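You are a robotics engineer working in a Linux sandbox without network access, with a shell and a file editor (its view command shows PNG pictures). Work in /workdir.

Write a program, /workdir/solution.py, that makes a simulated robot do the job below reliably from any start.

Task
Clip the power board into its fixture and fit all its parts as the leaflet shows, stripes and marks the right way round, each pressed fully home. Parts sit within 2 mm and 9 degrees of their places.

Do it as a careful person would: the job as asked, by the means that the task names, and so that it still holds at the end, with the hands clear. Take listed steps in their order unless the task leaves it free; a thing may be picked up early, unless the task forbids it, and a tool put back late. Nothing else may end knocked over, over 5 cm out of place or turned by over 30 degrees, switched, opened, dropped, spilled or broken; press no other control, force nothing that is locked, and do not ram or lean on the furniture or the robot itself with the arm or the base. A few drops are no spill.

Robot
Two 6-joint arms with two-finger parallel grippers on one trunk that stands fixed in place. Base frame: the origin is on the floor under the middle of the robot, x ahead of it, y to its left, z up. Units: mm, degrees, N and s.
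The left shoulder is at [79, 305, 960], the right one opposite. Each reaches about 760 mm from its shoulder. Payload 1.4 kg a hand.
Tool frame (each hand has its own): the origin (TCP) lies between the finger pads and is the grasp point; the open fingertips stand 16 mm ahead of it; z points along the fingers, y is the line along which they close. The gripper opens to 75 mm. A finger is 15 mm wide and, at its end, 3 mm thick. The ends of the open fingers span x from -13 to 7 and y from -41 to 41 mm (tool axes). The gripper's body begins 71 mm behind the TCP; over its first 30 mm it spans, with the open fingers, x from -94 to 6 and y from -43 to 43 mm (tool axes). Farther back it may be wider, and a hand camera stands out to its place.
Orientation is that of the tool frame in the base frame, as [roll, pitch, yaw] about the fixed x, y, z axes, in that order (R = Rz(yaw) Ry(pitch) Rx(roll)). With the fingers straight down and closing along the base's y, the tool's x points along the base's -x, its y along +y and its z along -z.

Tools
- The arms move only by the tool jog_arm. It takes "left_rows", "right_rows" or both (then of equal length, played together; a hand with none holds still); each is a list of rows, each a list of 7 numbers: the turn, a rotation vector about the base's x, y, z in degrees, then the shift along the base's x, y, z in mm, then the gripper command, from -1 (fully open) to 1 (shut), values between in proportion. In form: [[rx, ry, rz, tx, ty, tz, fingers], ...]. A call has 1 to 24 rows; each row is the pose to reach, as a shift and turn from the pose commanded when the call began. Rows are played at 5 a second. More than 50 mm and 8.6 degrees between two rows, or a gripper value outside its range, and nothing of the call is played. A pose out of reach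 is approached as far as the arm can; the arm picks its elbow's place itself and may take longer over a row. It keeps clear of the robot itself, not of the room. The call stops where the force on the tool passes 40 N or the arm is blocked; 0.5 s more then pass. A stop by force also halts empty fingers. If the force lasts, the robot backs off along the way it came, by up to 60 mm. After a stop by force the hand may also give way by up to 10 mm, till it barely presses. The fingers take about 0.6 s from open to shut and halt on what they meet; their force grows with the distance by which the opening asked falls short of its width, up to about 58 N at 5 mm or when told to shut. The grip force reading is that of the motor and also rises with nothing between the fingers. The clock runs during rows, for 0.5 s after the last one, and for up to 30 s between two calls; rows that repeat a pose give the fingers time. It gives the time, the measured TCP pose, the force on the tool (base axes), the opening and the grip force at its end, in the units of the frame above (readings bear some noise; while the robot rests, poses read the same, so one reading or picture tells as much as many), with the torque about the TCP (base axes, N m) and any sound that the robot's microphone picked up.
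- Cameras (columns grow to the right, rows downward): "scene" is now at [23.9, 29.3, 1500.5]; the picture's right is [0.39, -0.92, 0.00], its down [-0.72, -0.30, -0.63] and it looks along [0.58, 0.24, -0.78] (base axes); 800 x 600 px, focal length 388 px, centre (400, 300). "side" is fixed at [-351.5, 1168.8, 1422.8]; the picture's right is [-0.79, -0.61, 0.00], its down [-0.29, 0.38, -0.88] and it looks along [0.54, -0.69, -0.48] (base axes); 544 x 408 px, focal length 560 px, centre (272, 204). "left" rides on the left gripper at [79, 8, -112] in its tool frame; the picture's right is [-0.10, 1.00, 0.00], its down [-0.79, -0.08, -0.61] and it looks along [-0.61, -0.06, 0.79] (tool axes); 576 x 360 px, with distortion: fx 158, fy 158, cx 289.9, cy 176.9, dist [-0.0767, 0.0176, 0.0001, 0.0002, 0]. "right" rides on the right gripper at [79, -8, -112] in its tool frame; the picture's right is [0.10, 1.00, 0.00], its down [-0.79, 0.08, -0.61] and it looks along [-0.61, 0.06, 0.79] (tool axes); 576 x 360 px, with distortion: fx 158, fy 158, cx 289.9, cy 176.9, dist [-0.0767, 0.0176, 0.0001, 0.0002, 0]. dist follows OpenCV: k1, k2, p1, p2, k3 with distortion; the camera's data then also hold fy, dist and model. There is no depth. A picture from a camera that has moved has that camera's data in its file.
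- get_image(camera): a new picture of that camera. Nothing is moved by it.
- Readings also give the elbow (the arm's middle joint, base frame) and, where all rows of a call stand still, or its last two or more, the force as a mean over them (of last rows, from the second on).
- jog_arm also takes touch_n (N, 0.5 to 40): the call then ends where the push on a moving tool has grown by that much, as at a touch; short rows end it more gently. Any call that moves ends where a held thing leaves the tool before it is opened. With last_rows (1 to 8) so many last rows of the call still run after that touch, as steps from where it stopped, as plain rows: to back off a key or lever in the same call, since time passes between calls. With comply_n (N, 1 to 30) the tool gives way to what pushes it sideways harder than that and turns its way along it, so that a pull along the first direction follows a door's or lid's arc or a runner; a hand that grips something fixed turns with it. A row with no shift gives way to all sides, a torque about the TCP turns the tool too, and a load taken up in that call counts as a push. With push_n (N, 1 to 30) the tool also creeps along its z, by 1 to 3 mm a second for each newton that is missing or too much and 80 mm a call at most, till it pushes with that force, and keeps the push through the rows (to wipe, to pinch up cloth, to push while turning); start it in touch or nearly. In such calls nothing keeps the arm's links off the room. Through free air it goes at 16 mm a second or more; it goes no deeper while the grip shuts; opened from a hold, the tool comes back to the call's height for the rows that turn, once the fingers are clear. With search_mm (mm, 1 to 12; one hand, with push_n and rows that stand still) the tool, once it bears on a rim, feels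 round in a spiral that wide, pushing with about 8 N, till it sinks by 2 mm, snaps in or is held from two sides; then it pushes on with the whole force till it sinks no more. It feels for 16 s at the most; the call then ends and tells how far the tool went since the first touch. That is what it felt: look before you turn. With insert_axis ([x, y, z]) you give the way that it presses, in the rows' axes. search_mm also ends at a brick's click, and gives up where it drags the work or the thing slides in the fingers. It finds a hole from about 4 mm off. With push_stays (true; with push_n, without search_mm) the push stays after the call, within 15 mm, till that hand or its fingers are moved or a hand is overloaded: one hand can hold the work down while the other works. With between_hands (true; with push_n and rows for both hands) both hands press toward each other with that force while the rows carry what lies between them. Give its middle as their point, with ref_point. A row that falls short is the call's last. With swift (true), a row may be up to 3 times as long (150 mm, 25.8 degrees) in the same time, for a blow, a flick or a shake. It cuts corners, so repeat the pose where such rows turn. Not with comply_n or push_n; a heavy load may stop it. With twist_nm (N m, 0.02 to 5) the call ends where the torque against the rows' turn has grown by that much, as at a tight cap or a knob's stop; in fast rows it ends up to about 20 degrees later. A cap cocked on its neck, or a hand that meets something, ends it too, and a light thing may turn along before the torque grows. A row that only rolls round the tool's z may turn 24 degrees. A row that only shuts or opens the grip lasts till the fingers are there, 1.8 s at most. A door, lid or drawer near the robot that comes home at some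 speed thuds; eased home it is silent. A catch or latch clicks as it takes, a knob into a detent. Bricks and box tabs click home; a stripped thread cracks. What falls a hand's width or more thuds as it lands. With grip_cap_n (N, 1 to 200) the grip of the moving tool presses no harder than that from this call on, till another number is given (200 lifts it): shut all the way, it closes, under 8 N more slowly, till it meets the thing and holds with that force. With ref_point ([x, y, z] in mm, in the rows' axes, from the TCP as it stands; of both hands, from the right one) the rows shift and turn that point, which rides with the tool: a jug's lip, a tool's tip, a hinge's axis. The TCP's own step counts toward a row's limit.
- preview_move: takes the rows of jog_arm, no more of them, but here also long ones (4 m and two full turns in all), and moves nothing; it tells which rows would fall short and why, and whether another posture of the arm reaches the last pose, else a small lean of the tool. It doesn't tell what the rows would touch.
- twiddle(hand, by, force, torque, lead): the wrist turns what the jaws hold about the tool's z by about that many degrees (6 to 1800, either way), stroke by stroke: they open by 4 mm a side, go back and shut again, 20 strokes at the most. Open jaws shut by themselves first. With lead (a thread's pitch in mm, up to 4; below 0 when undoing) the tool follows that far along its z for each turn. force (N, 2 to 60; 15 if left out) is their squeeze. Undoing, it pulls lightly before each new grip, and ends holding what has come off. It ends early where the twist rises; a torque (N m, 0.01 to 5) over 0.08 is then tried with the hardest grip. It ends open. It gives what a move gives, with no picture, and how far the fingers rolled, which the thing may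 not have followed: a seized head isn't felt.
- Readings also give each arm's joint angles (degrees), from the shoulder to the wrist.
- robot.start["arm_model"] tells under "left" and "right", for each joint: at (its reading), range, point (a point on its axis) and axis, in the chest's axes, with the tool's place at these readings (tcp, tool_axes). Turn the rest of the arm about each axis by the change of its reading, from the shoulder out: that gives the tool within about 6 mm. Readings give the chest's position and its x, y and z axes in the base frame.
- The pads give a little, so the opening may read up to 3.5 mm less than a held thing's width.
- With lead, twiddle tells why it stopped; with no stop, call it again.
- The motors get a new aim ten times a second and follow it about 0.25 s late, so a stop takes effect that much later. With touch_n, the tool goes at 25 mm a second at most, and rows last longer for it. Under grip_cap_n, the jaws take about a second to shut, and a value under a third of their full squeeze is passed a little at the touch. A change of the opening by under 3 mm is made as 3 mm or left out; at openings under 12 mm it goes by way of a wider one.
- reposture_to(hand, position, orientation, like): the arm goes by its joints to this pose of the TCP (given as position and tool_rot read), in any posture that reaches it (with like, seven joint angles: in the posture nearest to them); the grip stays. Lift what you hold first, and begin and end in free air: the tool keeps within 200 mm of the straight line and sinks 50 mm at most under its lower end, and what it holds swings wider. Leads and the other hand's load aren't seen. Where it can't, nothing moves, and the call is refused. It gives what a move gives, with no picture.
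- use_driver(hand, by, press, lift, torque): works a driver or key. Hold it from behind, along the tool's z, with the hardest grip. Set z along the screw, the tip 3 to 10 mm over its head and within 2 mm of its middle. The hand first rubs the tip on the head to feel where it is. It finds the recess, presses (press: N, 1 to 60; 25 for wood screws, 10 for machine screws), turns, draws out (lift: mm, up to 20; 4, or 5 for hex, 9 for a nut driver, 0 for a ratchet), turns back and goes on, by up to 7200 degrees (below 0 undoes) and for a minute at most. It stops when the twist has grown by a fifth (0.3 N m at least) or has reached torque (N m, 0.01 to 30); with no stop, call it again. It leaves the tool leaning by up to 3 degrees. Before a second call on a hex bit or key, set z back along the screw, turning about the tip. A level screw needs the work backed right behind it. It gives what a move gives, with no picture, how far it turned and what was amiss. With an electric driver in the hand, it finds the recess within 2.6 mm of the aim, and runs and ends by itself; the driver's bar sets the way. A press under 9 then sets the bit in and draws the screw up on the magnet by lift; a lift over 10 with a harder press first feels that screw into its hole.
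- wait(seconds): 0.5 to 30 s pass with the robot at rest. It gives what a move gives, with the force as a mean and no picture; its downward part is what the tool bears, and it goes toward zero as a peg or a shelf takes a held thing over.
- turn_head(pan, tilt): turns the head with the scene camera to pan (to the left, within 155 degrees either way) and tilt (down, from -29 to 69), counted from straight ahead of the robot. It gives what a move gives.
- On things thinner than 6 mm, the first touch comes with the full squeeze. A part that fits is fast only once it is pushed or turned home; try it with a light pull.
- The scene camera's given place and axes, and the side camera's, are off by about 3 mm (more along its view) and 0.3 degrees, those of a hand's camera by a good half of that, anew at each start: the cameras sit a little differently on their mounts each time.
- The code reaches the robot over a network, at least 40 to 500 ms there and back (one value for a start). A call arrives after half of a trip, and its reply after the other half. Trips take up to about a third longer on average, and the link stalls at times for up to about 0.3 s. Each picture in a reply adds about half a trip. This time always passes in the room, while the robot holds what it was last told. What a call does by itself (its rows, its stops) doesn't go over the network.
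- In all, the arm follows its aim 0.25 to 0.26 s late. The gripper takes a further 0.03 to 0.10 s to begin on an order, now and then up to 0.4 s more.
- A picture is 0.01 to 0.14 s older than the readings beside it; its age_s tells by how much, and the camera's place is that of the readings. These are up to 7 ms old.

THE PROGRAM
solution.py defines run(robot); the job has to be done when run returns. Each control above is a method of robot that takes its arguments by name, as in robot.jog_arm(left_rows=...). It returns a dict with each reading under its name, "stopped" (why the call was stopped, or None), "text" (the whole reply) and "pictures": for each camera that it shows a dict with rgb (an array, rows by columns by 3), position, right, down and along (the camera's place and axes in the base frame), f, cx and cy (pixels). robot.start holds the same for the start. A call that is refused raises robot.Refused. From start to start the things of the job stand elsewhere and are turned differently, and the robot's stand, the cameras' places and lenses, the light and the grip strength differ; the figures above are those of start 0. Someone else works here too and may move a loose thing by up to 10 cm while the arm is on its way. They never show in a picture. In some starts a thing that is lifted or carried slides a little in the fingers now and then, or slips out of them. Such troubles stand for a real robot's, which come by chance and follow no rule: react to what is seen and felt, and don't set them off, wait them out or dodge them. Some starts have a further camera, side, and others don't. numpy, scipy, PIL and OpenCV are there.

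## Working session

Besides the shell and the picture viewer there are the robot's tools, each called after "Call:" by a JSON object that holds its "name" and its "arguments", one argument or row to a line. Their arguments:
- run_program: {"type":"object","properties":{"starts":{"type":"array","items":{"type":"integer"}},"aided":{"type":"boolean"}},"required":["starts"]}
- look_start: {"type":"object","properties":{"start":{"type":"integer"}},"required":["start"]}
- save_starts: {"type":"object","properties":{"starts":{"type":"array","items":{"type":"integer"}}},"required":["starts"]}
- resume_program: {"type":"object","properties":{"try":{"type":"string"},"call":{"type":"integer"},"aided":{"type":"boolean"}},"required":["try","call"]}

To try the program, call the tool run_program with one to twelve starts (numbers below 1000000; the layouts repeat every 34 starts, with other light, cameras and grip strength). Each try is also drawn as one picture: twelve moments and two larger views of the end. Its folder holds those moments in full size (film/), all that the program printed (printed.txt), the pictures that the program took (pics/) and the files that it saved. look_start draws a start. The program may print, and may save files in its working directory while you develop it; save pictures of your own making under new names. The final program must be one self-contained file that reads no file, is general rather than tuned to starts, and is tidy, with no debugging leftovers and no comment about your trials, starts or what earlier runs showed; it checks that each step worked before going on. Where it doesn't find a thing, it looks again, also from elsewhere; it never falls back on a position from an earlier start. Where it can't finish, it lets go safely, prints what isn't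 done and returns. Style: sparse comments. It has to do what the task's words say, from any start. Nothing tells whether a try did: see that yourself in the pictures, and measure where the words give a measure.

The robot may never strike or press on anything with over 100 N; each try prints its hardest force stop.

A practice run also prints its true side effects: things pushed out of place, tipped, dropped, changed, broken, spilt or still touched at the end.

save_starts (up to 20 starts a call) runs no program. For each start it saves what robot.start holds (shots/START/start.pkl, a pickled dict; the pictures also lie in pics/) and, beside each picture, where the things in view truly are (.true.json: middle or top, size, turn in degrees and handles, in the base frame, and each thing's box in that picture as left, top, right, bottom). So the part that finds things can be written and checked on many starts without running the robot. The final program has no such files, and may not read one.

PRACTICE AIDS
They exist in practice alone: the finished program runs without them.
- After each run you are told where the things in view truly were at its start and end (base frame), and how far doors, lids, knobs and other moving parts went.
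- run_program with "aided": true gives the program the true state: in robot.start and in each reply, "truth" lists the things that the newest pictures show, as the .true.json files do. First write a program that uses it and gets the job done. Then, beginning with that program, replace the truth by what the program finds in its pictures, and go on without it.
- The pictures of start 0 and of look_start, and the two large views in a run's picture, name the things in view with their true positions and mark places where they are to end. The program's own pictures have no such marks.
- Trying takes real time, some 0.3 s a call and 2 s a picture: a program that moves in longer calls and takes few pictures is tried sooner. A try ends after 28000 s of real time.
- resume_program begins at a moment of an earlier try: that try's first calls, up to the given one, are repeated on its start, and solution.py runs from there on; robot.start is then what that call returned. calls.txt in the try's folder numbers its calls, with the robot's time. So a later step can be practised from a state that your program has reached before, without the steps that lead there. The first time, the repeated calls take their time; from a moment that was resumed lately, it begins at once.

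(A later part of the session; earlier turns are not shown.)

```bash
cd /workdir && cat src/i_work.py src/j_job.py
```

```text
# ---------------------------------------------------------------- handling

def raised(T, height):
    """A tool pose lifted without taking a finger toward what lies between them."""
    return shifted(T, height * unit(UP - T[2, 1] * T[:3, 1]))


def squared(kind, T):
    """How a part comes to sit in the tool frame when the fingers shut on it, and its width there."""
    across = T[1, :3]
    axis = int(np.argmax(np.abs(across)))
    if kind.axis is None or axis == kind.axis:
        normal = np.sign(across[axis]) * np.eye(3)[axis]
    else:
        normal, axis = unit(across * (np.arange(3) != kind.axis)), 1
    face = next(face for face in (*kind.pinches, *kind.makeshift, kind.ends) if face.across == axis)
    T = turned(T, rotation(np.cross(T[:3, :3] @ normal, (0, 1, 0))), apply(T, face.centre))
    return shifted(T, (0, -apply(T, face.centre)[1], 0)), round(2 * face.half[axis])


class Worker(Planner):
    def look(self, arm, *things, least=0.4):
        view = View(self, arm)
        return all([view.observe(thing, least) for thing in things])

    def examine(self, view, part):
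        """Finds a part that may have shifted, and which way round it is."""
        scale = 0.4 if part is self.board else 1
        if not part.holder:
            self.belief.blur(part, part.doubt((1.5, 1.5, 0.1), (0.3, 0.3, 3 * scale)))
        if part.rivals:
            view.weigh(part)
        if view.observe(part):
            return True
        if part.holder:
            self.belief.blur(part, part.doubt((4, 0.3, 4), (1, 12 * scale, 1)))
        elif part is self.board:
            self.belief.blur(part, part.doubt((5, 5, 0.5), (2, 2, 5)))
        else:
            return self.recognise(view, part, self.guesses(view.picture(part), part.middle, part.name, 30))
        return view.observe(part, 0.45)

    def meet(self, part, options, distance):
        """Brings a held part and the other hand together; gives the option that this came to."""
        giver, taker = part.holder, self.other(part.holder)
        for A, option in self.meetings(part, options, distance) if len(options) else []:
            goal = giver.joints(A)
            if self.route(giver, goal) is None or apart(giver.hand, goal, taker.q) < 25:
                self.park(taker)
            now, giver.q = giver.q, goal
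            clear = self.route(taker, taker.joints(back(part.world @ option.T[0], distance))) is not None
            giver.q = now
            if clear:
                self.travel(giver, goal)
                self.travel(taker, back(part.world @ option.T[0], distance), min(option.width[0] + 15, 75) if distance else None)
                return option

    def gauge(self, part):
        """Shows a held part to the other hand's camera, to learn how it sits in the fingers."""
        arm, helper = part.holder, self.other(part.holder)
        self.belief.blur(part, part.doubt((1.5, 0.1, 1.5), (0.3, 4, 0.3)))
        for k in range(4):
            if not self.meet(part, self.showings(part), 0):
                self.park(helper)
                continue
            view, before = View(self, helper), part.T
            view.observe(arm, 0.4)
            seen = self.examine(view, part) and self.examine(View(self, arm), part)
            if seen and angle(before, part.T) < 10 and (k > 1 or not part.rivals):
                break
        part.gauged = True

    def unmoved(self, part, view):
        """Whether a part still sits in the fingers as it was gauged."""
        part.gauged = part.gauged and view.shift(part) < 2
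        return part.gauged

    def seize(self, arm, part):
        arm.grip(0)
        T, width = squared(part.kind, inv(arm.tool) @ part.world)
        if not width - 4.5 - PIN * (abs(T[1, 2]) > 0.9) < arm.gap < width + 3:
            arm.grip(min(width + 14, 75))
            return False
        giver, opening = part.holder, part.width + 12
        part.put(T, spread((1.2, 0.3, 1.2), (0.7, 3, 0.7), pose(T[:3, :3].T, apply(inv(T), TIP))), arm)
        part.width, arm.clamped = width, arm.gap
        if giver:
            giver.grip(opening)
        return True

    def release(self, part, spare=12, rise=40):
        arm = part.holder
        part.put(part.world, spread(1, 20 / norm(part.model.box.half) + 0.5, pose(None, part.model.middle)))
        arm.grip(part.width + spare)
        arm.glide(raised(arm.tool, 12), raised(arm.tool, rise), step=10)

    def pick(self, arm, part, grasp):
        G, twist = grasp.T[0], 1 - np.abs(grasp.T[0, :3, 1]).max() if part.kind.axis is None else 0
        self.make_way(arm, part.middle)
        self.travel(arm, raised(part.T @ G, 30), min(grasp.width[0] + 15 + 80 * twist, 75))
        before = part.T
        if not self.examine(View(self, arm), part):
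            self.forget(part)
        if norm(apply(before, part.model.middle) - part.middle) > 12 or angle(before, part.T) > 20:
            return False
        arm.settle(raised(part.T @ G, 10), 2, 10)
        if not self.look(arm, part):
            self.forget(part)
        arm.settle(part.T @ G, 1.2, 5)
        held = self.seize(arm, part)
        arm.glide(raised(arm.tool, 10), shifted(arm.tool, 35 * UP), step=10)
        if not held:
            self.forget(part)
        return True

    def forget(self, part):
        if part is not self.board:
            self.parts.remove(part)
        raise Trouble(f"the {part.name} is not where it was")

    def put_down(self, part, place):
        arm = part.holder
        self.make_way(arm, place[:3, 3])
        self.travel(arm, shifted(place, 25 * UP) @ inv(part.T))
        arm.glide(*[shifted(place, z * UP) @ inv(part.T) for z in (6, 3, 0, -2, -3.5)], step=8)
        self.release(part)
        part.put(place, part.doubt((4, 4, 1), (4, 4, 8)))
        if not self.examine(View(self, arm), part):
            self.forget(part)

    def hand_over(self, part, options):
        """Passes a part to the other hand; tells whether there is a way to."""
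        giver, taker = part.holder, self.other(part.holder)
        grasp = self.meet(part, options, 55)
        if not grasp or not self.unmoved(part, View(self, giver)):
            return bool(grasp)
        for distance in (25, 8, 0):
            if not self.look(taker, giver):
                raise Trouble(f"the {taker.hand} camera can't make out the other hand")
            taker.settle(back(part.world @ grasp.T[0], distance), 1 + distance / 15, 5 + distance / 4)
        free = giver if self.seize(taker, part) else taker
        free.glide(back(free.tool, 15), back(free.tool, 55), step=10)
        if free is taker:
            raise Trouble(f"the {taker.hand} hand got no hold of the {part.name}")
        return True

    def feel_in(self, part, base, seat, proud, look, sway):
        """Dabs a part at its seat on a base, in a widening spiral, till it sinks from standing proud of it."""
        arm, bias = part.holder, np.zeros(2)

        def at(x, y, z, turn=0.0):
            return base.T @ seat @ pose(rz(rad(turn)), (x, y, z)) @ inv(part.T)

        def offset():
            return (inv(base.T @ seat) @ part.world)[:3, 3]

        for k in range(24):
            n = k % 8 + 3 * (k // 8) * (k % 8 > 1)
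            if k % 8 == 0:
                arm.glide(at(*offset()[:2], proud + 5), at(0, 0, proud + 5), step=8)
                look()
            spot = 0.5 * max(n - 1, 0) ** 0.5 * np.array([math.cos(2.4 * k), math.sin(2.4 * k)]) - bias
            turn = sway * (k % 3 - 1) * min(k // 3, 3) / 2
            arm.glide(at(*offset()[:2], proud + 3.5), *[at(*spot, proud + z, turn) for z in (4, 2.5, 1, -0.5, -2, -3)])
            landed = offset()
            bias += (landed[:2] - spot - bias) / (min(k, 4) + 1.5)
            self.dabbed(part, k, spot, landed, turn)
            if landed[2] < proud - 1.2:
                arm.glide(*[at(*landed[:2], z, turn) for z in (0, -1.5, -2.5)])
                self.dabbed(part, k, spot, offset(), turn)
                if offset()[2] < min(proud - 2, 2):
                    return True
        arm.glide(at(*offset()[:2], proud + 5), at(0, 0, 40), step=10)
        return False

    def dabbed(self, *a):
        pass

    def press(self, arm, point):
        """Bears down firmly, short of the force at which the robot would back off."""
        for push in (16, 24, 28, 31):
            if not arm.bear(push, point) or norm(arm.force) > 33:
                break
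        self.pressed(arm, push)
        arm.bear(0, point)

    def pressed(self, *a):
        pass

    def insert(self, part, slot):
        """Fits the part that a hand holds; tells whether it got to try."""
        arm = part.holder
        seat = slot.seat @ part.kind.alike[self.fitting(arm, part, self.board.T @ slot.seat, part.grasp)[1][0]]
        goal = self.board.T @ seat
        self.make_way(arm, goal[:3, 3])
        high = next(h for h in (14, 24, 34, 44, 54) if h > 50 or self.room(arm, (shifted(goal, h * UP) @ inv(part.T))[None], True)[0] > 8)
        self.travel(arm, shifted(goal, high * UP) @ inv(part.T))
        view = View(self, arm)
        view.observe(self.board)
        if not self.unmoved(part, view):
            return False
        arm.settle(shifted(self.board.T @ seat, high * UP) @ inv(part.T), 1.5)
        sway = 8 if part.kind.axis == 2 else 2
        if not self.feel_in(part, self.board, seat, PIN, lambda: self.look(arm, self.board), sway):
            part.gauged = False
            raise Trouble(f"the {part.name} doesn't go in")
        self.press(arm, part.middle)
        self.release(part, 6)
        part.put(self.board.T @ seat, part.doubt(1.5, 3))
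        part.rivals = [(F, 0.0) for F in part.kind.flips if F[2, 2] > 0.9]
        view = View(self, arm)
        view.observe(self.board)
        if not self.examine(view, part) or not self.sits(part, slot):
            raise Trouble(f"the {part.name} doesn't sit right")
        part.slot, part.rivals = slot, []
        return True

    def sits(self, part, slot):
        off = inv(self.board.T @ slot.seat) @ part.T
        return norm(off[:2, 3]) < 2.5 and abs(off[2, 3]) < 2 and angle(off, part.kind.alike).min() < 15


# ---------------------------------------------------------------- the job

class Job(Worker):
    def resting_places(self, part, rests):
        """Poses in which a part can be left for the time being, and what each costs."""
        if part is self.board:
            places = self.fixture.T @ pose(rz(rad([s * a for s in (-1, 1) for a in range(60, 121, 15)])), (0, 0, 5.8))
            return places, np.zeros(len(places))
        spots = apply(self.fixture.T, [(x, y, 0) for x in range(-340, 341, 20) for y in range(-185, 150, 20)]) * (1, 1, 0) + TABLE * UP
        room = clearance(pose(None, spots), np.array([(0, 0, 4, 0.0)]), self.obstacles(part), 70.0)
        cost = np.where((room > 30) & self.bare(spots), 25 / np.maximum(room, 1) + norm((spots - (390, 0, 0))[:, :2], axis=1) / 250, np.inf)
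        spots, cost = (a[draw(cost, min(25, np.isfinite(cost).sum()))] for a in (spots, cost))
        turns = pose(rz(rad(np.arange(0, 360, 20)))) @ np.array(rests)[:, None]
        places = pose(None, spots)[:, None] @ turns.reshape(-1, 4, 4)
        return places.reshape(-1, 4, 4), np.repeat(cost, places.shape[1])

    def set_aside(self, part, goal):
        """Moves a part to where it can be taken up well for its goal."""
        if not part.holder:
            arm, G = min(((arm, self.rough_picks(arm, part)) for arm in self.arms.values()), key=lambda o: o[1].cost.min(initial=np.inf))
            if not len(G):
                raise Trouble(f"no hand can get at the {part.name}")
            if not self.pick(arm, part, G[:1]):
                return
            self.examine(View(self, arm), part)
        arm, (places, cost) = part.holder, self.resting_places(part, part.kind.steady)
        ways = Grasps(places @ inv(part.T), np.full(len(places), part.width), cost)
        ways = ways.plus(self.reach(arm, part, ways, np.eye(4)[None], 12, 3)[0]).sample(200)
        if not len(ways):
            raise Trouble(f"there is nowhere to put the {part.name} down")
        self.put_down(part, self.best_place(part, goal, ways.T @ part.T)[1])

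    def fetch(self, part, goal):
        """Takes a part up by a grasp that leads on to its goal; moves it first where that pays."""
        for limit in (2.2, 3.5, 6, 12):
            cost, arm, grasp = self.first_grasp(part, goal)
            self.planned(part, cost, arm, grasp)
            rest = max(part.kind.steady, key=lambda T: T[2, :3] @ part.T[2, :3])
            if cost > limit and self.best_place(part, goal, self.resting_places(part, [rest])[0])[0] + 1 < cost or cost > limit + 3:
                self.set_aside(part, goal)
            elif self.pick(arm, part, grasp):
                return
        raise Trouble(f"there is no good grasp on the {part.name}")

    def planned(self, *a):
        pass

    def check(self, part):
        """Looks at a loose part from a new side."""
        arm = self.nearer(part.middle)
        self.make_way(arm, part.middle)
        if self.face(arm, part) and not self.examine(View(self, arm), part):
            self.forget(part)

    def get_bearings(self):
        places = self.survey()
        for arm in self.arms.values():
            self.make_way(arm, self.fixture.T[:3, 3])
            self.calibrate(arm)
        self.inspect(places)

    def clear_fixture(self):
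        for part in list(self.parts):
            if self.in_fixture(part.middle) or part.holder:
                if not part.holder:
                    self.check(part)
                self.set_aside(part, self.fixture.T @ SEAT @ next(s for s in SLOTS if s.kind == part.name).seat)

    def lay_board(self):
        board, fixture = self.board, self.fixture
        if not board.holder:
            self.check(board)
            self.fetch(board, fixture.T @ SEAT)
        arm = board.holder
        self.examine(View(self, arm), board)
        if not np.isfinite(self.fitting(arm, board, fixture.T @ SEAT, board.grasp)[0][0]):
            self.set_aside(board, fixture.T @ SEAT)
            raise Trouble("the board has to be gripped anew")
        self.make_way(arm, fixture.T[:3, 3])
        self.travel(arm, shifted(fixture.T, 28 * UP) @ inv(board.T))

        def look():
            view = View(self, arm)
            view.observe(fixture)
            self.belief.blur(board, board.doubt(1, 1))
            self.examine(view, board)

        look()
        arm.settle(shifted(fixture.T, 22 * UP) @ inv(board.T), 1.5)
        if not self.feel_in(board, fixture, SEAT, 3.5, look, 0.3):
            raise Trouble("the board doesn't go into its fixture")
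        arm.bear(6, board.middle)
        arm.bear(0, board.middle)
        self.release(board)
        look()
        off = inv(fixture.T @ SEAT) @ board.T
        if norm(off[:2, 3]) > 2 or apply(off, [(x, y, 0) for x in (-100, 100) for y in (-65, 65)])[:, 2].max() > 1.8:
            raise Trouble("the board doesn't lie flat in its fixture")
        self.mounted = True

    def stroke(self, pivot):
        """The hand and the poses with which a clip is turned on from where it stands."""
        turns, best = np.r_[np.arange(min(self.clips[pivot], 80), 88, 6), 93], (np.inf, None, None)
        W = self.fixture.T @ np.array([wing(pivot, turn) for turn in turns])
        for arm, lean, flip in itertools.product(self.arms.values(), range(0, 51, 5), (1, -1)):
            z = aim(deg(math.atan2(W[0, 1, 3] - 300 * SIDE[arm.hand], W[0, 0, 3] - 60)), lean)[:, 2]
            y = flip * unit(np.cross(z, W[:, :3, 0]))
            x = np.cross(y, z)
            T = pose(np.stack([x, y, 0 * x + z], -1), apply(W, (3, 0, 8.5)) - 16 * z - 0.75 * x)
            n = int(np.argmin(np.r_[np.minimum(slack(arm.joints(T)), slack(arm.joints(shifted(T, 25 * UP)))) > 3, False]))
            cost = lean / 12 + 2.5 * (n < len(T)) * (1 - n / 2 / len(T))
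            if n >= min(len(T), 4) and cost < best[0]:
                best = cost, arm, T[:n]
        if best[1] is None:
            raise Trouble("a clip is out of reach")
        return best[1:]

    def read_clip(self, arm, pivot):
        view = View(self, arm)
        view.observe(self.board)
        picture = view.picture()
        found = max((fit(picture, CLIP, self.fixture.T @ wing(pivot, turn), spread(1, (0.3, 0.3, 6)), (0.8, 0, 0)) for turn in range(0, 91, 15)),
                    key=lambda e: e.gain)
        self.note(view, self.board, found)
        self.clips[pivot] = 45 + np.sign(pivot[0] * pivot[1]) * deg(heading(inv(self.fixture.T @ wing(pivot, 45)) @ found.T))

    def shut_clip(self, pivot):
        for _ in range(4):
            arm, poses = self.stroke(pivot)
            self.make_way(arm, poses[0, :3, 3])
            self.travel(arm, shifted(poses[0], 20 * UP), 17)
            self.look(arm, self.board)
            arm.settle(poses[0], 1.2, 6)
            arm.grip(0)
            arm.glide(*poses[1:], poses[-1], step=24)
            arm.grip(17)
            arm.glide(shifted(arm.tool, 25 * UP), step=10)
            self.read_clip(arm, pivot)
            if self.clips[pivot] > 85:
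                return
        raise Trouble("a clip doesn't shut")

    def fit_part(self, slot):
        part = next((part for part in self.parts if part.holder), None)
        if part is None:
            part = self.find(slot.kind)
            self.check(part)
            self.fetch(part, self.board.T @ slot.seat)
        for _ in range(6):
            if not part.gauged:
                self.gauge(part)
            goal = self.board.T @ slot.seat
            direct = self.fitting(part.holder, part, goal, part.grasp)[0][0]
            options = self.takings(part, goal) if direct > 2.5 else part.grasp[:0]
            self.planned(part, direct, options.cost.min(initial=np.inf), None)
            if self.hand_over(part, options[options.cost < min(direct, 7)]):
                continue
            if not np.isfinite(direct):
                break
            if self.insert(part, slot):
                return
        self.set_aside(part, goal)
        raise Trouble(f"the {part.name} has to be gripped anew")

    def find(self, name):
        for _ in range(3):
            loose = [part for part in self.parts if part.name == name and not part.slot]
            if loose:
                return min(loose, key=lambda part: norm(part.middle - self.fixture.T[:3, 3]))
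            self.take_stock()
        raise Trouble(f"no {name} is to be seen")

    def recover(self):
        """Takes the hands up into free air, and forgets what they have lost."""
        for arm in self.arms.values():
            load = self.held(arm)
            if load and arm.gap < arm.clamped - 4:
                load.put(load.world, spread(30, 20))
                if load is not self.board:
                    self.parts.remove(load)
                arm.grip(30)
            if self.room(arm, arm.tool[None])[0] < 15:
                arm.glide(raised(arm.tool, 40), step=10)

    def attempt(self, step, *args):
        for left in range(5, -1, -1):
            try:
                return step(*args)
            except Trouble as trouble:
                self.troubled(trouble)
                if not left:
                    raise
                self.recover()

    def troubled(self, trouble):
        pass

    def steps(self):
        yield "find the things", self.get_bearings
        yield "empty the fixture", self.clear_fixture
        yield "lay the board in", self.lay_board
        for pivot in PIVOTS:
            yield "shut a clip", partial(self.shut_clip, pivot)
        yield "look round", self.take_stock
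        for slot in SLOTS:
            yield f"fit the {slot.kind}", partial(self.fit_part, slot)
```

```bash
cd /workdir && cat exp.py solution.py build.py ed.py last.sh fits.py ov.py vz2.py tab.py tune.py; ls runs | tail -30; du -sh runs shots
```

```text
import sys; sys.path.insert(0,'/workdir')
from lib import *
import pickle,time,os,json,traceback
from dev import fixture_from,things
np.set_printoptions(precision=1,suppress=True,linewidth=200)
NAME={'signal header':'header','cartridge fuse':'fuse','ring choke':'choke','board relay':'relay','finned regulator':'regulator'}
def tw(T): return untwist(T)*[1,1,1,57.3,57.3,57.3]
def show(c,size=200,gam=.7):
    ims=[c.seen,np.where(c.free[...,None],c.drawn,0)]
    k=size/max(c.seen.shape[:2]); ims=[(255*(i.clip(0,255)/255)**gam).astype(np.uint8) for i in ims]
    return np.hstack([cv2.resize(i[::-1,::-1,::-1],None,fx=k,fy=k,interpolation=cv2.INTER_CUBIC) for i in ims])
class Counted:
    "counts the calls, and keeps what stopped them"
    def __init__(s,r,n=0): s.r=r;s.n=n;s.start=r.start;s.Refused=r.Refused;s.log=print
    def __getattr__(s,k):
        def f(**kw):
            s.n+=1;r=getattr(s.r,k)(**kw)
            extra=[l[:150] for l in r['text'].split('\n') if l.startswith('stopped') or 'out of reach' in l or 'sound' in l or 'heard' in l]
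            if extra: s.log('  !!',extra)
            return r
        return f
def kindof(n): return Kind(fingers(20)) if 'hand' in n else Kind(OPEN_FIXTURE) if n=='fixture' else BOARD if n=='board' else KINDS[n]
class Dev(Job):
    n=0;cheat=True
    def log(s,*a):
        with open('log.txt','a') as f: print(f"{s.rig.reply['t']:.0f}",*[round(float(x),2) if isinstance(x,(float,np.floating)) else x for x in a],file=f)
    def keep(s,view,thing,**kw):
        s.n+=1;p=view.picture(thing)
        if not hasattr(view,'file'): view.file=f'shot{s.n:03d}.png';cv2.imwrite(view.file,p.rgb[...,::-1])
        lab=lambda t:(t.name,t.world)
        pickle.dump(dict(name=thing and thing.name,hand=view.arm.hand,file=view.file,f=p.lens.f,centre=p.lens.centre,dist=p.lens.dist,soft=p.lens.softness,camera=p.camera,T=thing and thing.world,
            tools=[(a.hand,a.gap,a.tool) for a in s.arms.values()],held=getattr(thing,'holder',None) and thing.holder.hand,others=[lab(t) for t in s.parts if t is not thing],**kw),open(f'fit{s.n:03d}.pkl','wb'))
    def note(s,view,thing,found):
        s.keep(view,thing,match=found.match)
        s.log('  see',s.n,view.arm.hand[0],thing.name[:9],round(found.match,2),int(found.gain),round(found.presence,2),*([tw(inv(view.before)@thing.world)] if thing.name not in('board','fixture') and getattr(view,'whose',0) is thing else []))
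        if found.last: cv2.imwrite(f'fit{s.n:03d}.jpg',show(found.last))
    def weighed(s,part,ways,fits):
        o=sorted(range(len(fits)),key=lambda k:-ways[k][1]-fits[k].gain)
        s.log('  weigh',len(ways),[(k,int(ways[k][1]),int(fits[k].gain)) for k in o[:4]])
    def identified(s,view,place,found,likely):
        s.keep(view,None,place=place);s.log('ident',s.n,place[:2],*[f"{n[:8]} {f[0][0]:.0f} m{f[0][1].match:.2f} p{f[0][1].presence:.2f} |" for n,f in found.items()])
        for n,f in sorted(found.items(),key=lambda e:e[1][0][0]):
            if f[0][1].last: cv2.imwrite(f'fit{s.n:03d}.jpg',show(f[0][1].last))
    def furnished(s,f): s.log(' furn',[(int(e.gain),round(float(e.match),2)) for e in f])
    def charted(s,view,odd):
        s.n+=1;p=view.source;cv2.imwrite(f'scene{s.n:03d}.png',p.rgb[...,::-1]);pickle.dump((dict(f=p.lens.f,cx=p.lens.centre[0]+.5,cy=p.lens.centre[1]+.5),p.camera,{h:a.q for h,a in s.arms.items()}),open(f'scene{s.n:03d}.pkl','wb'))
        cv2.imwrite(f'odd{s.n:03d}.jpg',np.vstack([view.picture.rgb[...,::-1].astype(np.uint8),cv2.cvtColor(np.clip(odd*8,0,255).astype(np.uint8),cv2.COLOR_GRAY2BGR)]))
    def dabbed(s,part,k,spot,landed,turn): s.log('  dab',k,spot,landed,turn)
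    def pressed(s,arm,push): s.log('  press',push,arm.force,*[tw(inv(s.board.T)@p.world) for p in s.parts if p.holder])
    def planned(s,part,a,b,G): s.log('plan',part.name,a,getattr(b,'hand',b),G and (G.width[0],tw(G.T[0])))
    def troubled(s,t): s.log('TROUBLE',t)
    def truth(s,cam='scene'): return things(s.rig.robot.get_image(camera=cam)['truth'])
    def mark(s,what):
        s.log('==',what,'call',s.rig.robot.n,'cpu',int(time.process_time()));dump(s,f'state{s.rig.robot.n}.pkl')
    def seize(s,arm,part):
        w=part.world;r=super().seize(arm,part);s.log('  seize',arm.hand,r,arm.gap,part.width,tw(inv(w)@part.world));return r
    def gauge(s,p): w=p.T;super().gauge(p);s.log('  gauged',tw(inv(p.T)),'moved',tw(inv(w)@p.T))
    def sits(s,part,slot):
        s.log('  sits',tw(inv(s.board.T@slot.seat)@part.T));return super().sits(part,slot)
    def read_clip(s,arm,p): super().read_clip(arm,p);s.log('  clip',p,arm.hand,s.clips[p])
_obs=View.observe
def observe(s,thing,least=.5): s.before=thing.world;s.whose=thing;return _obs(s,thing,least)
View.observe=observe
_sh=View.shift
def shift(s,p): r=_sh(s,p);s.bench.log('  shift',r);return r
View.shift=shift
def allthings(b): return [t for t in b.belief.spans if isinstance(t,Thing)]
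def dump(b,name):
    r,lenses,rep,fu=b.rig.robot,b.rig.lenses,b.rig.reply,(b.furniture,b.hiders)
    for t in allthings(b): t.kind=t.model=None
    b.rig.robot=b.rig.reply=None;b.furniture,b.hiders=[[(m.solids,T) for m,T in x] for x in fu];b.calls=r.n
    b.rig.lenses={k:(dict(f=l.f,cx=l.centre[0]+.5,cy=l.centre[1]+.5,dist=l.dist),l.height,l.width,l.softness) for k,l in lenses.items()}
    pickle.dump(b,open(name,'wb'));b.rig.robot,b.rig.lenses,b.rig.reply,(b.furniture,b.hiders)=r,lenses,rep,fu;rekind(b)
def rekind(b):
    for t in allthings(b):
        t.kind=kindof(t.name);t.model=t.kind.model
        if t.slot: t.slot=SLOTS[SLOTS.index(t.slot)]
def load(robot,name,cls=None):
    b=pickle.load(open('/workdir/runs/'+name+'.pkl','rb'));b.__class__=cls or b.__class__;b.rig.robot=Counted(robot,b.calls);b.rig.robot.log=b.log;b.rig.reply=robot.start;b.n=0
    for k,(d,h,w,soft) in b.rig.lenses.items(): b.rig.lenses[k]=Lens(dict(d,rgb=np.zeros((h,w,3))));b.rig.lenses[k].softness=soft
    b.furniture,b.hiders=[[(Model(s),T) for s,T in x] for x in (b.furniture,b.hiders)];rekind(b);return b
def txt(b): return [l for l in b.rig.reply['text'].split('\n') if (l.split(':')[0] not in b.rig.reply or l.startswith('stopped')) and 'joints allow' not in l and 'stops so far' not in l]+[b.rig.reply['stopped']]
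_init=View.__init__
def init(s,*a): _init(s,*a);View.last=s
View.__init__=init
def begin(robot,cls=Dev):
    r=Counted(robot);b=cls(r);r.log=b.log;return b
def startno(): return int(os.getcwd().split('start')[-1].split('_')[0])

def go(robot,state=None,upto=99,cls=Dev):
    b=load(robot,state,cls) if state else begin(robot,cls)
    first=getattr(b,'stage',0)
    try:
        for k,(name,step) in enumerate(list(b.steps())[:upto]):
            if k>=first:
                b.stage=k;b.mark(f'{k} {name}');b.attempt(step)
        b.stage=k+1;b.mark('end')
    except Exception: b.log(traceback.format_exc()[-900:]);print('failed',name)
    return b
import sys; sys.path.insert(0,'/workdir')
from exp import *
def run(robot):
    b=load(robot,'030_start17/state170')
    for h,a in b.arms.items(): a.name=h+' hand';a.eyes=[]
    for p in b.parts: p.eyes=[apply(inv(p.world),e) for e in p.eyes];p.gauged=False
    dump(b,'s.pkl');go(robot,os.getcwd().split('/')[-1]+'/s',9)
import glob,sys
s=''.join(open(f).read() for f in sorted(glob.glob('/workdir/src/*.py')))
open('/workdir/lib.py','w').write(s)
if len(sys.argv)>1: open('/workdir/solution.py','w').write(s)
def sub(p,*pairs):
    p='/workdir/'+p;s=open(p).read()
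    for a,b in pairs:
        if isinstance(a,tuple):
            i=s.index(a[0]);j=s.index(a[1],i) if a[1] else len(s);s=s[:i]+b+s[j:]
        else:
            assert a in s,(p,a);s=s.replace(a,b)
    open(p,'w').write(s)
R=$(ls -d runs/* | tail -1); echo $R; grep -v "fixture 0" $R/log.txt | cut -c1-180 | tail -${1:-60}
import sys,cv2,glob,numpy as np
from mont import mont
run=glob.glob(f'runs/{sys.argv[1]}*')[0];ns=[]
for a in sys.argv[3:]:
    p=list(map(int,a.split(':')));ns+=list(range(*p)) if len(p)>1 else p
ims=[]
for n in ns:
    i=cv2.imread(f'{run}/fit{n:03d}.jpg')
    if i is not None: cv2.putText(i,str(n),(2,14),0,.5,(0,255,255),1);ims.append(i)
mont(ims,'v/a.png',int(sys.argv[2]),.8)
from vz2 import *
def edges(P,model,T,k=2):
    C=inv(P.camera)@T;L=P.lens;box=(0,0,L.width,L.height)
    d,w,_,_=cast(L,model,C,box,k);lab=np.where(np.isfinite(d),w+1,0)
    return (lab!=np.roll(lab,1,0))|(lab!=np.roll(lab,1,1)),np.isfinite(d)
def overlay(run,n,r=None,size=420,extra=()):
    P,d=rec(run,n);k=4 if r else 2
    img=cv2.resize((255*(P.rgb[...,::-1]/255)**.65).astype(np.uint8),None,fx=k,fy=k,interpolation=cv2.INTER_CUBIC)
    for m,T in P.others[:2]:
        _,c=edges(P,m,T,k);e=(c!=np.roll(c,1,0))|(c!=np.roll(c,1,1));img[e]=(0,255,255)
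    if d['name']:
        m=fingers(next(g for h,g,T in d['tools'] if h in d['name'])) if 'hand' in d['name'] else kindof(d['name']).model;img[edges(P,m,d['T'],k)[0]]=(255,0,255);c=apply(d['T'],m.middle)
    else: c=d['place']
    for m,T in extra: img[edges(P,m,T,k)[0]]=(0,0,255)
    if r:
        u,v=(np.clip(P.project(c),0,(575,359))*k).astype(int);R=r*k;img=cv2.resize(np.pad(img,((R,R),(R,R),(0,0)))[v:v+2*R,u:u+2*R],(size,size),interpolation=cv2.INTER_AREA)
    else: img=cv2.resize(img,(640,400),interpolation=cv2.INTER_AREA)
    img=img[::-1,::-1].copy();cv2.putText(img,str(n),(2,14),0,.5,(0,255,255),1);return img
if __name__=='__main__':
    r=int(sys.argv[2]);ns=list(map(int,sys.argv[3:]));mont([overlay(sys.argv[1],n,r,320) for n in ns],'v/a.png',4 if r else 2,1)
from exp import *
from mont import mont
import glob
_L={}
def rec(run,n):
    R=glob.glob(f'/workdir/runs/{run}*')[0];d=pickle.load(open(f'{R}/fit{n:03d}.pkl','rb'));rgb=cv2.imread(f"{R}/{d['file']}")[...,::-1]
    key=(R,d['hand'])
    if key not in _L: _L[key]=Lens(dict(f=d['f'],cx=d['centre'][0]+.5,cy=d['centre'][1]+.5,dist=d['dist'],rgb=rgb))
    _L[key].softness=d['soft']
    return Picture(_L[key],rgb,d['camera'],[(gripper(h,round(g),h!=d['hand']),T) for h,g,T in d['tools']]+[(KINDS[n].model,T) for n,T in d['others']]),d
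def crop(P,c,r=45,size=240,gam=.65):
    u,v=P.project(np.array(c,float));u=int(u);v=int(v)
    i=np.pad(P.rgb,((r,r),(r,r),(0,0)))[v:v+2*r,u:u+2*r]
    return cv2.resize((255*(i[::-1,::-1,::-1]/255)**gam).astype(np.uint8),(size,size),interpolation=cv2.INTER_CUBIC)
class Dummy:
    start={'t':0};Refused=Exception
def offline(name,cls=None):
    b=load(Dummy(),name,cls);b.log=print;return b
def multi(model,T,Ps,cov=None,n=3):
    for it in range(n):
        c=spread(4,8,pose(None,model.middle)) if cov is None or it else cov
        for P in Ps:
            e=fit(P,model,T,c+spread(.5,.3),(1.5,.8,0,0) if not it else (.7,0,0))
            if e.match>.3: T,c=e.T,e.cov
    return T
def shows(model,T,Ps,size=200,cov=None):
    es=[fit(P,model,T,cov if cov is not None else spread(1,1),(0,0)) for P in Ps];print([round(float(e.match),2) for e in es])
    return [show(e.last,size) for e in es if e.last]
import json,glob,sys,pickle
def truth(s):
    T={}
    for c in ['scene','left','right','side']:
        try: d=json.load(open(f'shots/{s}/pics/000_{c}.true.json'))
        except: continue
        for t in d['things']:
            T.setdefault((t['name'],tuple(t.get('centre',t.get('top',[])))),t)
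    return list(T.values())
if __name__=='__main__':
  for s in map(int,sys.argv[1:]):
    d=pickle.load(open(f'shots/{s}/start.pkl','rb'))
    print('==',s,list(d['pictures']),d['chest position'],d['head pan, tilt'],d['pictures']['scene']['f'],d['pictures']['scene']['rgb'].shape,d['pictures']['scene']['position'], d['pictures']['left']['f'],d['pictures']['left']['rgb'].shape)
    for t in sorted(truth(s),key=lambda t:t['name']):
        print('  ',t['name'],{k:v for k,v in t.items() if k not in('name','box')})
from vz import *
def tune(build,par,views,rounds=3,prior=1.5,cov=None,step=.4,scale=0,fine=3):
    "views: list of [picture,T,Tprior]; refines T in place and returns params"
    names=list(par);x0=np.array([par[n] for n in names],float);x=x0.copy();cov=spread(4,3) if cov is None else cov
    for it in range(rounds):
        mk=lambda x:build(**dict(zip(names,x)))
        M=mk(x);var=[]
        for i in range(len(x)):
            pair=[]
            for s in(-1,1):
                m=mk(x+s*step*np.eye(len(x))[i]);m.box=M.box;pair.append(m)
            var.append(pair)
        H=np.eye(len(x))/prior**2;g=H@(x-x0);ms=[]
        for v in views:
            P=v[0];e=fit(P,M,v[2],cov,(scale,scale),start=v[1]);v[1]=e.T;ms.append(e.match)
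            c=Comparison(P,M,v[1],scale,fine)
            if c.count<12: continue
            use=c.use;r=(c.whole-c.target)[use]
            cols=[]
            for a,b in var:
                ca,cb=Comparison(P,a,v[1],scale,fine),Comparison(P,b,v[1],scale,fine)
                cols.append(((cb.whole-ca.whole)/(2*step))[use])
            for d,s in zip(np.eye(6),[.3]*3+[.3/M.box.half.max()]*3):
                o=[]
                for sg in(-1,1):
                    cc=Comparison(P,M,v[1]@twist(d*s*sg),scale,fine);W=np.zeros(P.rgb.shape,np.float32);u0,v0,u1,v1=cc.box;W[v0:v1,u0:u1]=cc.whole;u0,v0,u1,v1=c.box;o.append(W[v0:v1,u0:u1])
                cols.append(((o[1]-o[0])/(2*s))[use])
            J=np.stack(cols,-1);miss=(r*r).sum(1);s2=np.mean(miss)+5
            w=1/(1+miss/(3*s2))/s2/4
            Jw=(J*w[:,None,None]).reshape(-1,J.shape[-1]);A=Jw.T@J.reshape(-1,J.shape[-1]);b=Jw.T@r.ravel();n=len(x)
            I=np.linalg.inv(cov);App=A[n:,n:]+I;bp=b[n:]+I@untwist(inv(v[2])@v[1]);K=A[:n,n:]@np.linalg.inv(App)
            H+=A[:n,:n]-K@A[n:,:n];g+=b[:n]-K@bp
        x=x-np.clip(1.3*np.linalg.solve(H,g),-1.5,1.5)
        print(round(np.mean(ms),3),{n:round(float(a),1) for n,a in zip(names,x)},flush=True)
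    print('sd',np.sqrt(np.diag(np.linalg.inv(H))))
    return dict(zip(names,x))
008_start12
008_start22
008_start7
009_start12
009_start22
009_start7
010_start22
010_start7
011_start17
012_start17
013_start17
014_start17
015_start17
016_start17
017_start17
018_start17
019_start17
020_start17
021_start17
022_start17
023_start17
024_start17
025_start17
026_start17
027_start17
028_start17
029_start17
030_start17
031_start17
032_start17
297M	runs
193M	shots
```

View /workdir/start0/pics/000_scene.png

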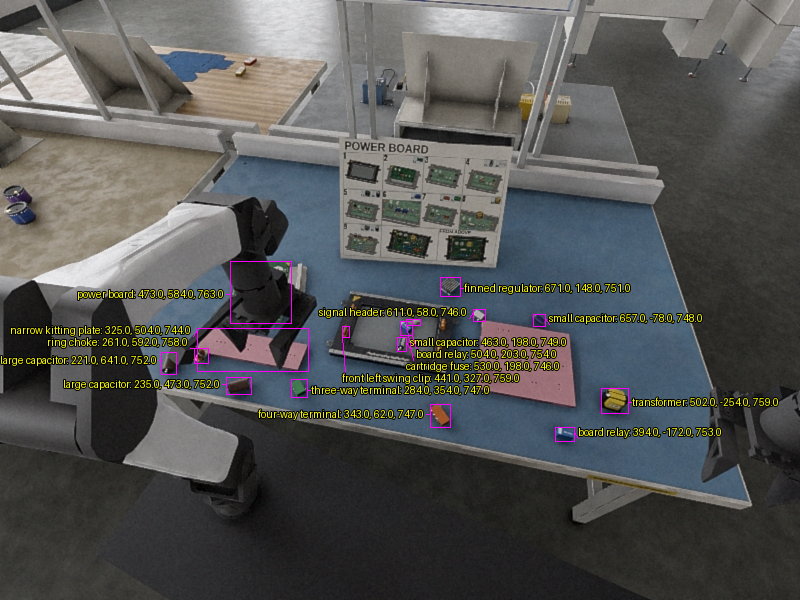

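```bash
cd /workdir && ls runs/032_start17 | head -100 | tr '\n' ' '; echo; cat runs/032_start17/log.txt | cut -c1-150 | head -90; cat dev.py | head -60; ls shots/17 shots/17/pics
```

```text
calls.txt film.png fit001.jpg fit001.pkl fit002.jpg fit002.pkl fit003.jpg fit003.pkl fit004.jpg fit004.pkl fit005.jpg fit005.pkl fit006.jpg fit006.pkl fit007.jpg fit007.pkl fit008.jpg fit008.pkl fit009.jpg fit009.pkl fit010.jpg fit010.pkl fit011.jpg fit011.pkl fit012.jpg fit012.pkl fit013.jpg fit013.pkl fit014.jpg fit014.pkl fit015.jpg fit015.pkl fit016.jpg fit016.pkl fit017.jpg fit017.pkl fit018.jpg fit018.pkl fit019.jpg fit019.pkl fit020.jpg fit020.pkl fit021.jpg fit021.pkl fit022.jpg fit022.pkl fit023.jpg fit023.pkl fit024.jpg fit024.pkl fit025.jpg fit025.pkl fit026.jpg fit026.pkl fit027.jpg fit027.pkl fit028.jpg fit028.pkl fit029.jpg fit029.pkl fit030.jpg fit030.pkl log.txt printed.txt s.pkl shot001.png shot002.png shot003.png shot004.png shot005.png shot006.png shot007.png shot008.png shot009.png shot012.png shot013.png shot014.png shot015.png shot016.png shot017.png shot018.png shot019.png shot020.png shot021.png shot022.png shot023.png shot024.png shot025.png shot026.png shot027.png shot028.png shot029.png shot030.png solution.py state170.pkl 
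350 == 8 fit the header call 170 cpu 0
353   weigh 2 [(0, 0, 369), (1, -28, 365)]
353   see 1 r header 0.94 371 0.96 [ 0.2 -0.3  0.8 -0.5  1.   0.9]
353 plan header 4.24 right (np.int64(24), array([-16.5,   0. ,  -0.8,   0. ,  64. ,   0. ]))
359   weigh 2 [(0, 0, 181), (1, -32, 149)]
359   see 2 r header 0.92 180 0.92 [-0.3  0.7 -1.1 -0.7  0.   0. ]
363   see 3 r header 0.89 140 0.91 [ 0.1 -0.1  0.1  0.2 -0.1  0.1]
366   seize right True 23.2 24 [-0.  -0.3 -0.   0.  -0.  -0.1]
368   see 4 r header 0.66 3 0.72 [ 0.9 -0.1 -0.1  0.2  0.2  0.3]
377   see 5 r header 0.62 -22 -0.39 [0. 0. 0. 0. 0. 0.]
377   weigh 5 [(0, 0, 142), (3, 0, 124), (1, 0, 117), (2, 0, 106)]
377 plan header 0.84 left (np.int64(24), array([ -9.1,   0. ,  18.9,   0. , 131.3,   0. ]))
389   weigh 4 [(1, -25, 142), (0, 0, 109), (2, -36, 141), (3, -18, 111)]
389   see 6 l header 0.91 143 0.96 [-5.2 -0.6  5.9 -2.8  9.6 -1.2]
389 plan header 3.31 left (np.int64(24), array([ -5.6,   0. ,  -8.7,  39.2,   0. , 175.7]))
392   weigh 4 [(0, 0, 127), (2, -12, 127), (1, -8, 96), (3, -24, 98)]
392   see 7 l header 0.81 125 0.97 [-0.6 -0.2 -0.1  0.7  1.2 -0.7]
394   see 8 l header 0.76 140 0.97 [ 0.7 -0.2 -0.6  0.2 -1.6 -0.9]
397   seize left True 23.0 24 [-0.   0.3 -0.  -0.   0.   0.2]
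411   see 9 r left hand 0.04 -110 0.49 [0. 0. 0. 0. 0. 0.]
411   weigh 4 [(0, 0, 65), (2, -12, 22), (1, -39, 35), (3, -54, -99)]
411   see 10 r header 0.46 101 0.45 [0. 0. 0. 0. 0. 0.]
411   see 11 r header 0.49 101 0.47 [-2.9  1.7  1.4 -1.5 -1.8 -1. ]
411   weigh 2 [(0, 0, 118), (1, -55, 113)]
411   see 12 l header 0.78 123 0.83 [ 1.1 -0.4 -1.9  0.2 -1.7  0.3]
411   gauged [  -3.7    0.    -8.2  -44.5    1.5 -173.6] moved [-1.7  0.1 -0.7 -1.1 -3.4 -0.6]
411 plan header inf 2.92 None
429   see 13 l header 0.94 194 0.9
429   shift 1.08
429   see 14 r left hand 0.25 1 0.9 [0. 0. 0. 0. 0. 0.]
429 TROUBLE the right camera can't make out the other hand
429 plan header inf 2.74 None
434   see 15 l header 0.95 212 0.89
434   shift 0.98
434   see 16 r left hand 0.44 19 0.75 [-0.2  0.8 -1.6  0.2 -0.  -0. ]
437   see 17 r left hand 0.49 42 0.81 [ 0.2 -0.3 -1.4 -0.2 -0.1 -0.5]
440   see 18 r left hand 0.48 43 0.81 [ 0.1  0.2 -0.7 -0.1 -0.1 -0.1]
448   seize right False 38.4 24 [ 0.1 -0.  -0.1 -0.   0.1 -0. ]
450 TROUBLE the right hand got no hold of the header
450 plan header inf 2.38 None
454   see 19 l header 0.83 125 0.87
454   shift 0.84
454   see 20 r left hand 0.44 19 0.81 [-1.9  1.9  0.5  1.  -0.6  2. ]
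456   see 21 r left hand 0.61 46 0.82 [ 0.1 -0.6 -0.8  0.3 -0.1 -0.1]
458   see 22 r left hand 0.62 53 0.81 [-0.3 -0.4 -0.4  0.2 -0.2 -0.2]
466   seize right False 38.4 24 [-0.  -0.4  0.3  0.1  0.  -0.2]
468 TROUBLE the right hand got no hold of the header
468 plan header inf 2.11 None
471   see 23 l header 0.94 177 0.86
471   shift 0.75
471   see 24 r left hand 0.02 -185 0.01 [0. 0. 0. 0. 0. 0.]
471 TROUBLE the right camera can't make out the other hand
471 plan header inf 2.14 None
474   see 25 l header 0.94 164 0.86
474   shift 0.77
474   see 26 r left hand 0.31 23 0.81 [0. 0. 0. 0. 0. 0.]
474 TROUBLE the right camera can't make out the other hand
474 plan header inf 2.13 None
479   see 27 l header 0.95 213 0.88
479   shift 0.8
479   see 28 r left hand 0.58 32 0.71 [-0.4  0.2 -0.7  0.2  0.1 -0.2]
482   see 29 r left hand 0.48 30 0.7 [-0.  -0.7 -0.3  0.1 -0.1 -0.3]
485   see 30 r left hand 0.5 35 0.75 [ 0.2  0.3 -0.5  0.1  0.  -0.1]
496   seize right False 38.0 24 [-0.   0.1  0.  -0.  -0.  -0. ]
497 TROUBLE the right hand got no hold of the header
497 Traceback (most recent call last):
  File "/workdir/exp.py", line 96, in go
    b.stage=k;b.mark(f'{k} {name}');b.attempt(step)
                                    ~~~~~~~~~^^^^^^
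  File "/workdir/lib.py", line 2412, in attempt
    return step(*args)
  File "/workdir/lib.py", line 2380, in fit_part
    if self.hand_over(part, options[options.cost < min(direct, 7)]):
       ~~~~~~~~~~~~~~^^^^^^^^^^^^^^^^^^^^^^^^^^^^^^^^^^^^^^^^^^^^^^
  File "/workdir/lib.py", line 2146, in hand_over
    raise Trouble(f"the {taker.hand} hand got no hold of the {part.name}")
lib.Trouble: the right hand got no hold of the header

import numpy as np,time,json,pickle,math
from kin import *
np.set_printoptions(precision=2,suppress=True,linewidth=200)
def pose(r,h): return T_(RR(r[h+'_tool_rot']),r[h+'_position'])
class Bot:
    def __init__(s,robot):
        s.r=robot; s.last=robot.start; s.cmd={h:pose(s.last,h) for h in SIDE}; s.g={h:-1 for h in SIDE}; s.shots=[]
    def T(s,h): return pose(s.last,h)
    def q(s,h): return ik(h,s.T(h))
    def rows(s,h,Ts,**kw):
        T0=s.cmd[h]
        rows=[[*map(float,Rot.from_matrix(T[:3,:3]@T0[:3,:3].T).as_rotvec(degrees=True)),*map(float,T[:3,3]-T0[:3,3]),s.g[h]] for T in Ts]
        s.last=s.r.jog_arm(**{h+'_rows':rows},**kw); s.cmd[h]=Ts[-1]
        s.ok=True
        if 'now the measured one' in s.last['text'] or 'out of reach' in s.last['text']: s.cmd[h]=s.T(h); s.ok=False
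        extra=[l for l in s.last['text'].split('\n') if l.split(':')[0] not in s.r.start and 'joints allow' not in l and 'stops so far' not in l and 'mean force' not in l]
        if extra: print('  TXT',extra)
        return s.last
    def line(s,h,T,step=35,hold=0,**kw):
        T0=s.cmd[h]; rv=Rot.from_matrix(T[:3,:3]@T0[:3,:3].T).as_rotvec(); d=T[:3,3]-T0[:3,3]
        n=int(max(1,np.ceil(np.linalg.norm(d)/step),np.ceil(np.degrees(np.linalg.norm(rv))/8)))
        Ts=[T_(Rot.from_rotvec(rv*k/n).as_matrix()@T0[:3,:3],T0[:3,3]+d*k/n) for k in range(1,n+1)]+[T]*hold
        for k in range(0,len(Ts),24): r=s.rows(h,Ts[k:k+24],**kw)
        return r
    def joint(s,h,T,hold=0):
        q0=ik(h,s.cmd[h]); q1=ik(h,T); assert margin(q1)>0,('unreachable',T[:3,3],margin(q1))
        for n in range(1,100):
            Ts=[fkq(h,q0+(q1-q0)*k/n) for k in range(n+1)]
            if all(np.linalg.norm(a[:3,3]-b[:3,3])<45 and Rot.from_matrix(a[:3,:3].T@b[:3,:3]).magnitude()<.14 for a,b in zip(Ts,Ts[1:])): break
        Ts=Ts[1:]+[T]*hold
        for k in range(0,len(Ts),24):
            r=s.rows(h,Ts[k:k+24])
            if not s.ok: break
        return r
    def err(s,h): return np.degrees(ik(h,s.cmd[h])-s.q(h))
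    def shot(s,cam,tag=''):
        r=s.r.get_image(camera=cam); p=dict(r['pictures'][cam]); p.update(cam=cam,tag=tag,truth=r.get('truth'),read={k:v for k,v in s.last.items() if k not in('pictures','text','truth')}); s.shots.append(p); return p
    def save(s): pickle.dump(s.shots,open('shots.pkl','wb'))

def camtool(h,cam,yaw,lean,roll=0):
    R=tool(yaw,lean,roll); return T_(R,np.array(cam)-R@[79,8*SIDE[h],-112])
def rowsfor(T0,Ts,g): return [[*map(float,Rot.from_matrix(T[:3,:3]@T0[:3,:3].T).as_rotvec(degrees=True)),*map(float,T[:3,3]-T0[:3,3]),g] for T in Ts]

CL={'front left swing clip':(-109,-28),'front right swing clip':(109,-28),'back left swing clip':(-109,28),'back right swing clip':(109,28)}
def things(t):
    if isinstance(t,dict): return t['things'] if 'things' in t else [x for v in t.values() for x in things(v)]
    return t
def fixture_from(tr):
    c={t['name']:np.array(t['pivot']) for t in tr if 'pivot' in t}
    A=np.array([CL[k] for k in c],float);B=np.array([c[k][:2] for k in c]);a,bb=A-A.mean(0),B-B.mean(0)
    th=math.atan2((a[:,0]*bb[:,1]-a[:,1]*bb[:,0]).sum(),(a*bb).sum());f=B.mean(0)-rz(th)[:2,:2]@A.mean(0)
    return T_(rz(th),[*f,752]),len(c)
shots/17:
pics
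start.pkl

shots/17/pics:
000_left.json
000_left.png
000_left.true.json
000_right.json
000_right.png
000_right.true.json
000_scene.json
000_scene.png
000_scene.true.json
000_side.json
000_side.png
000_side.true.json
```

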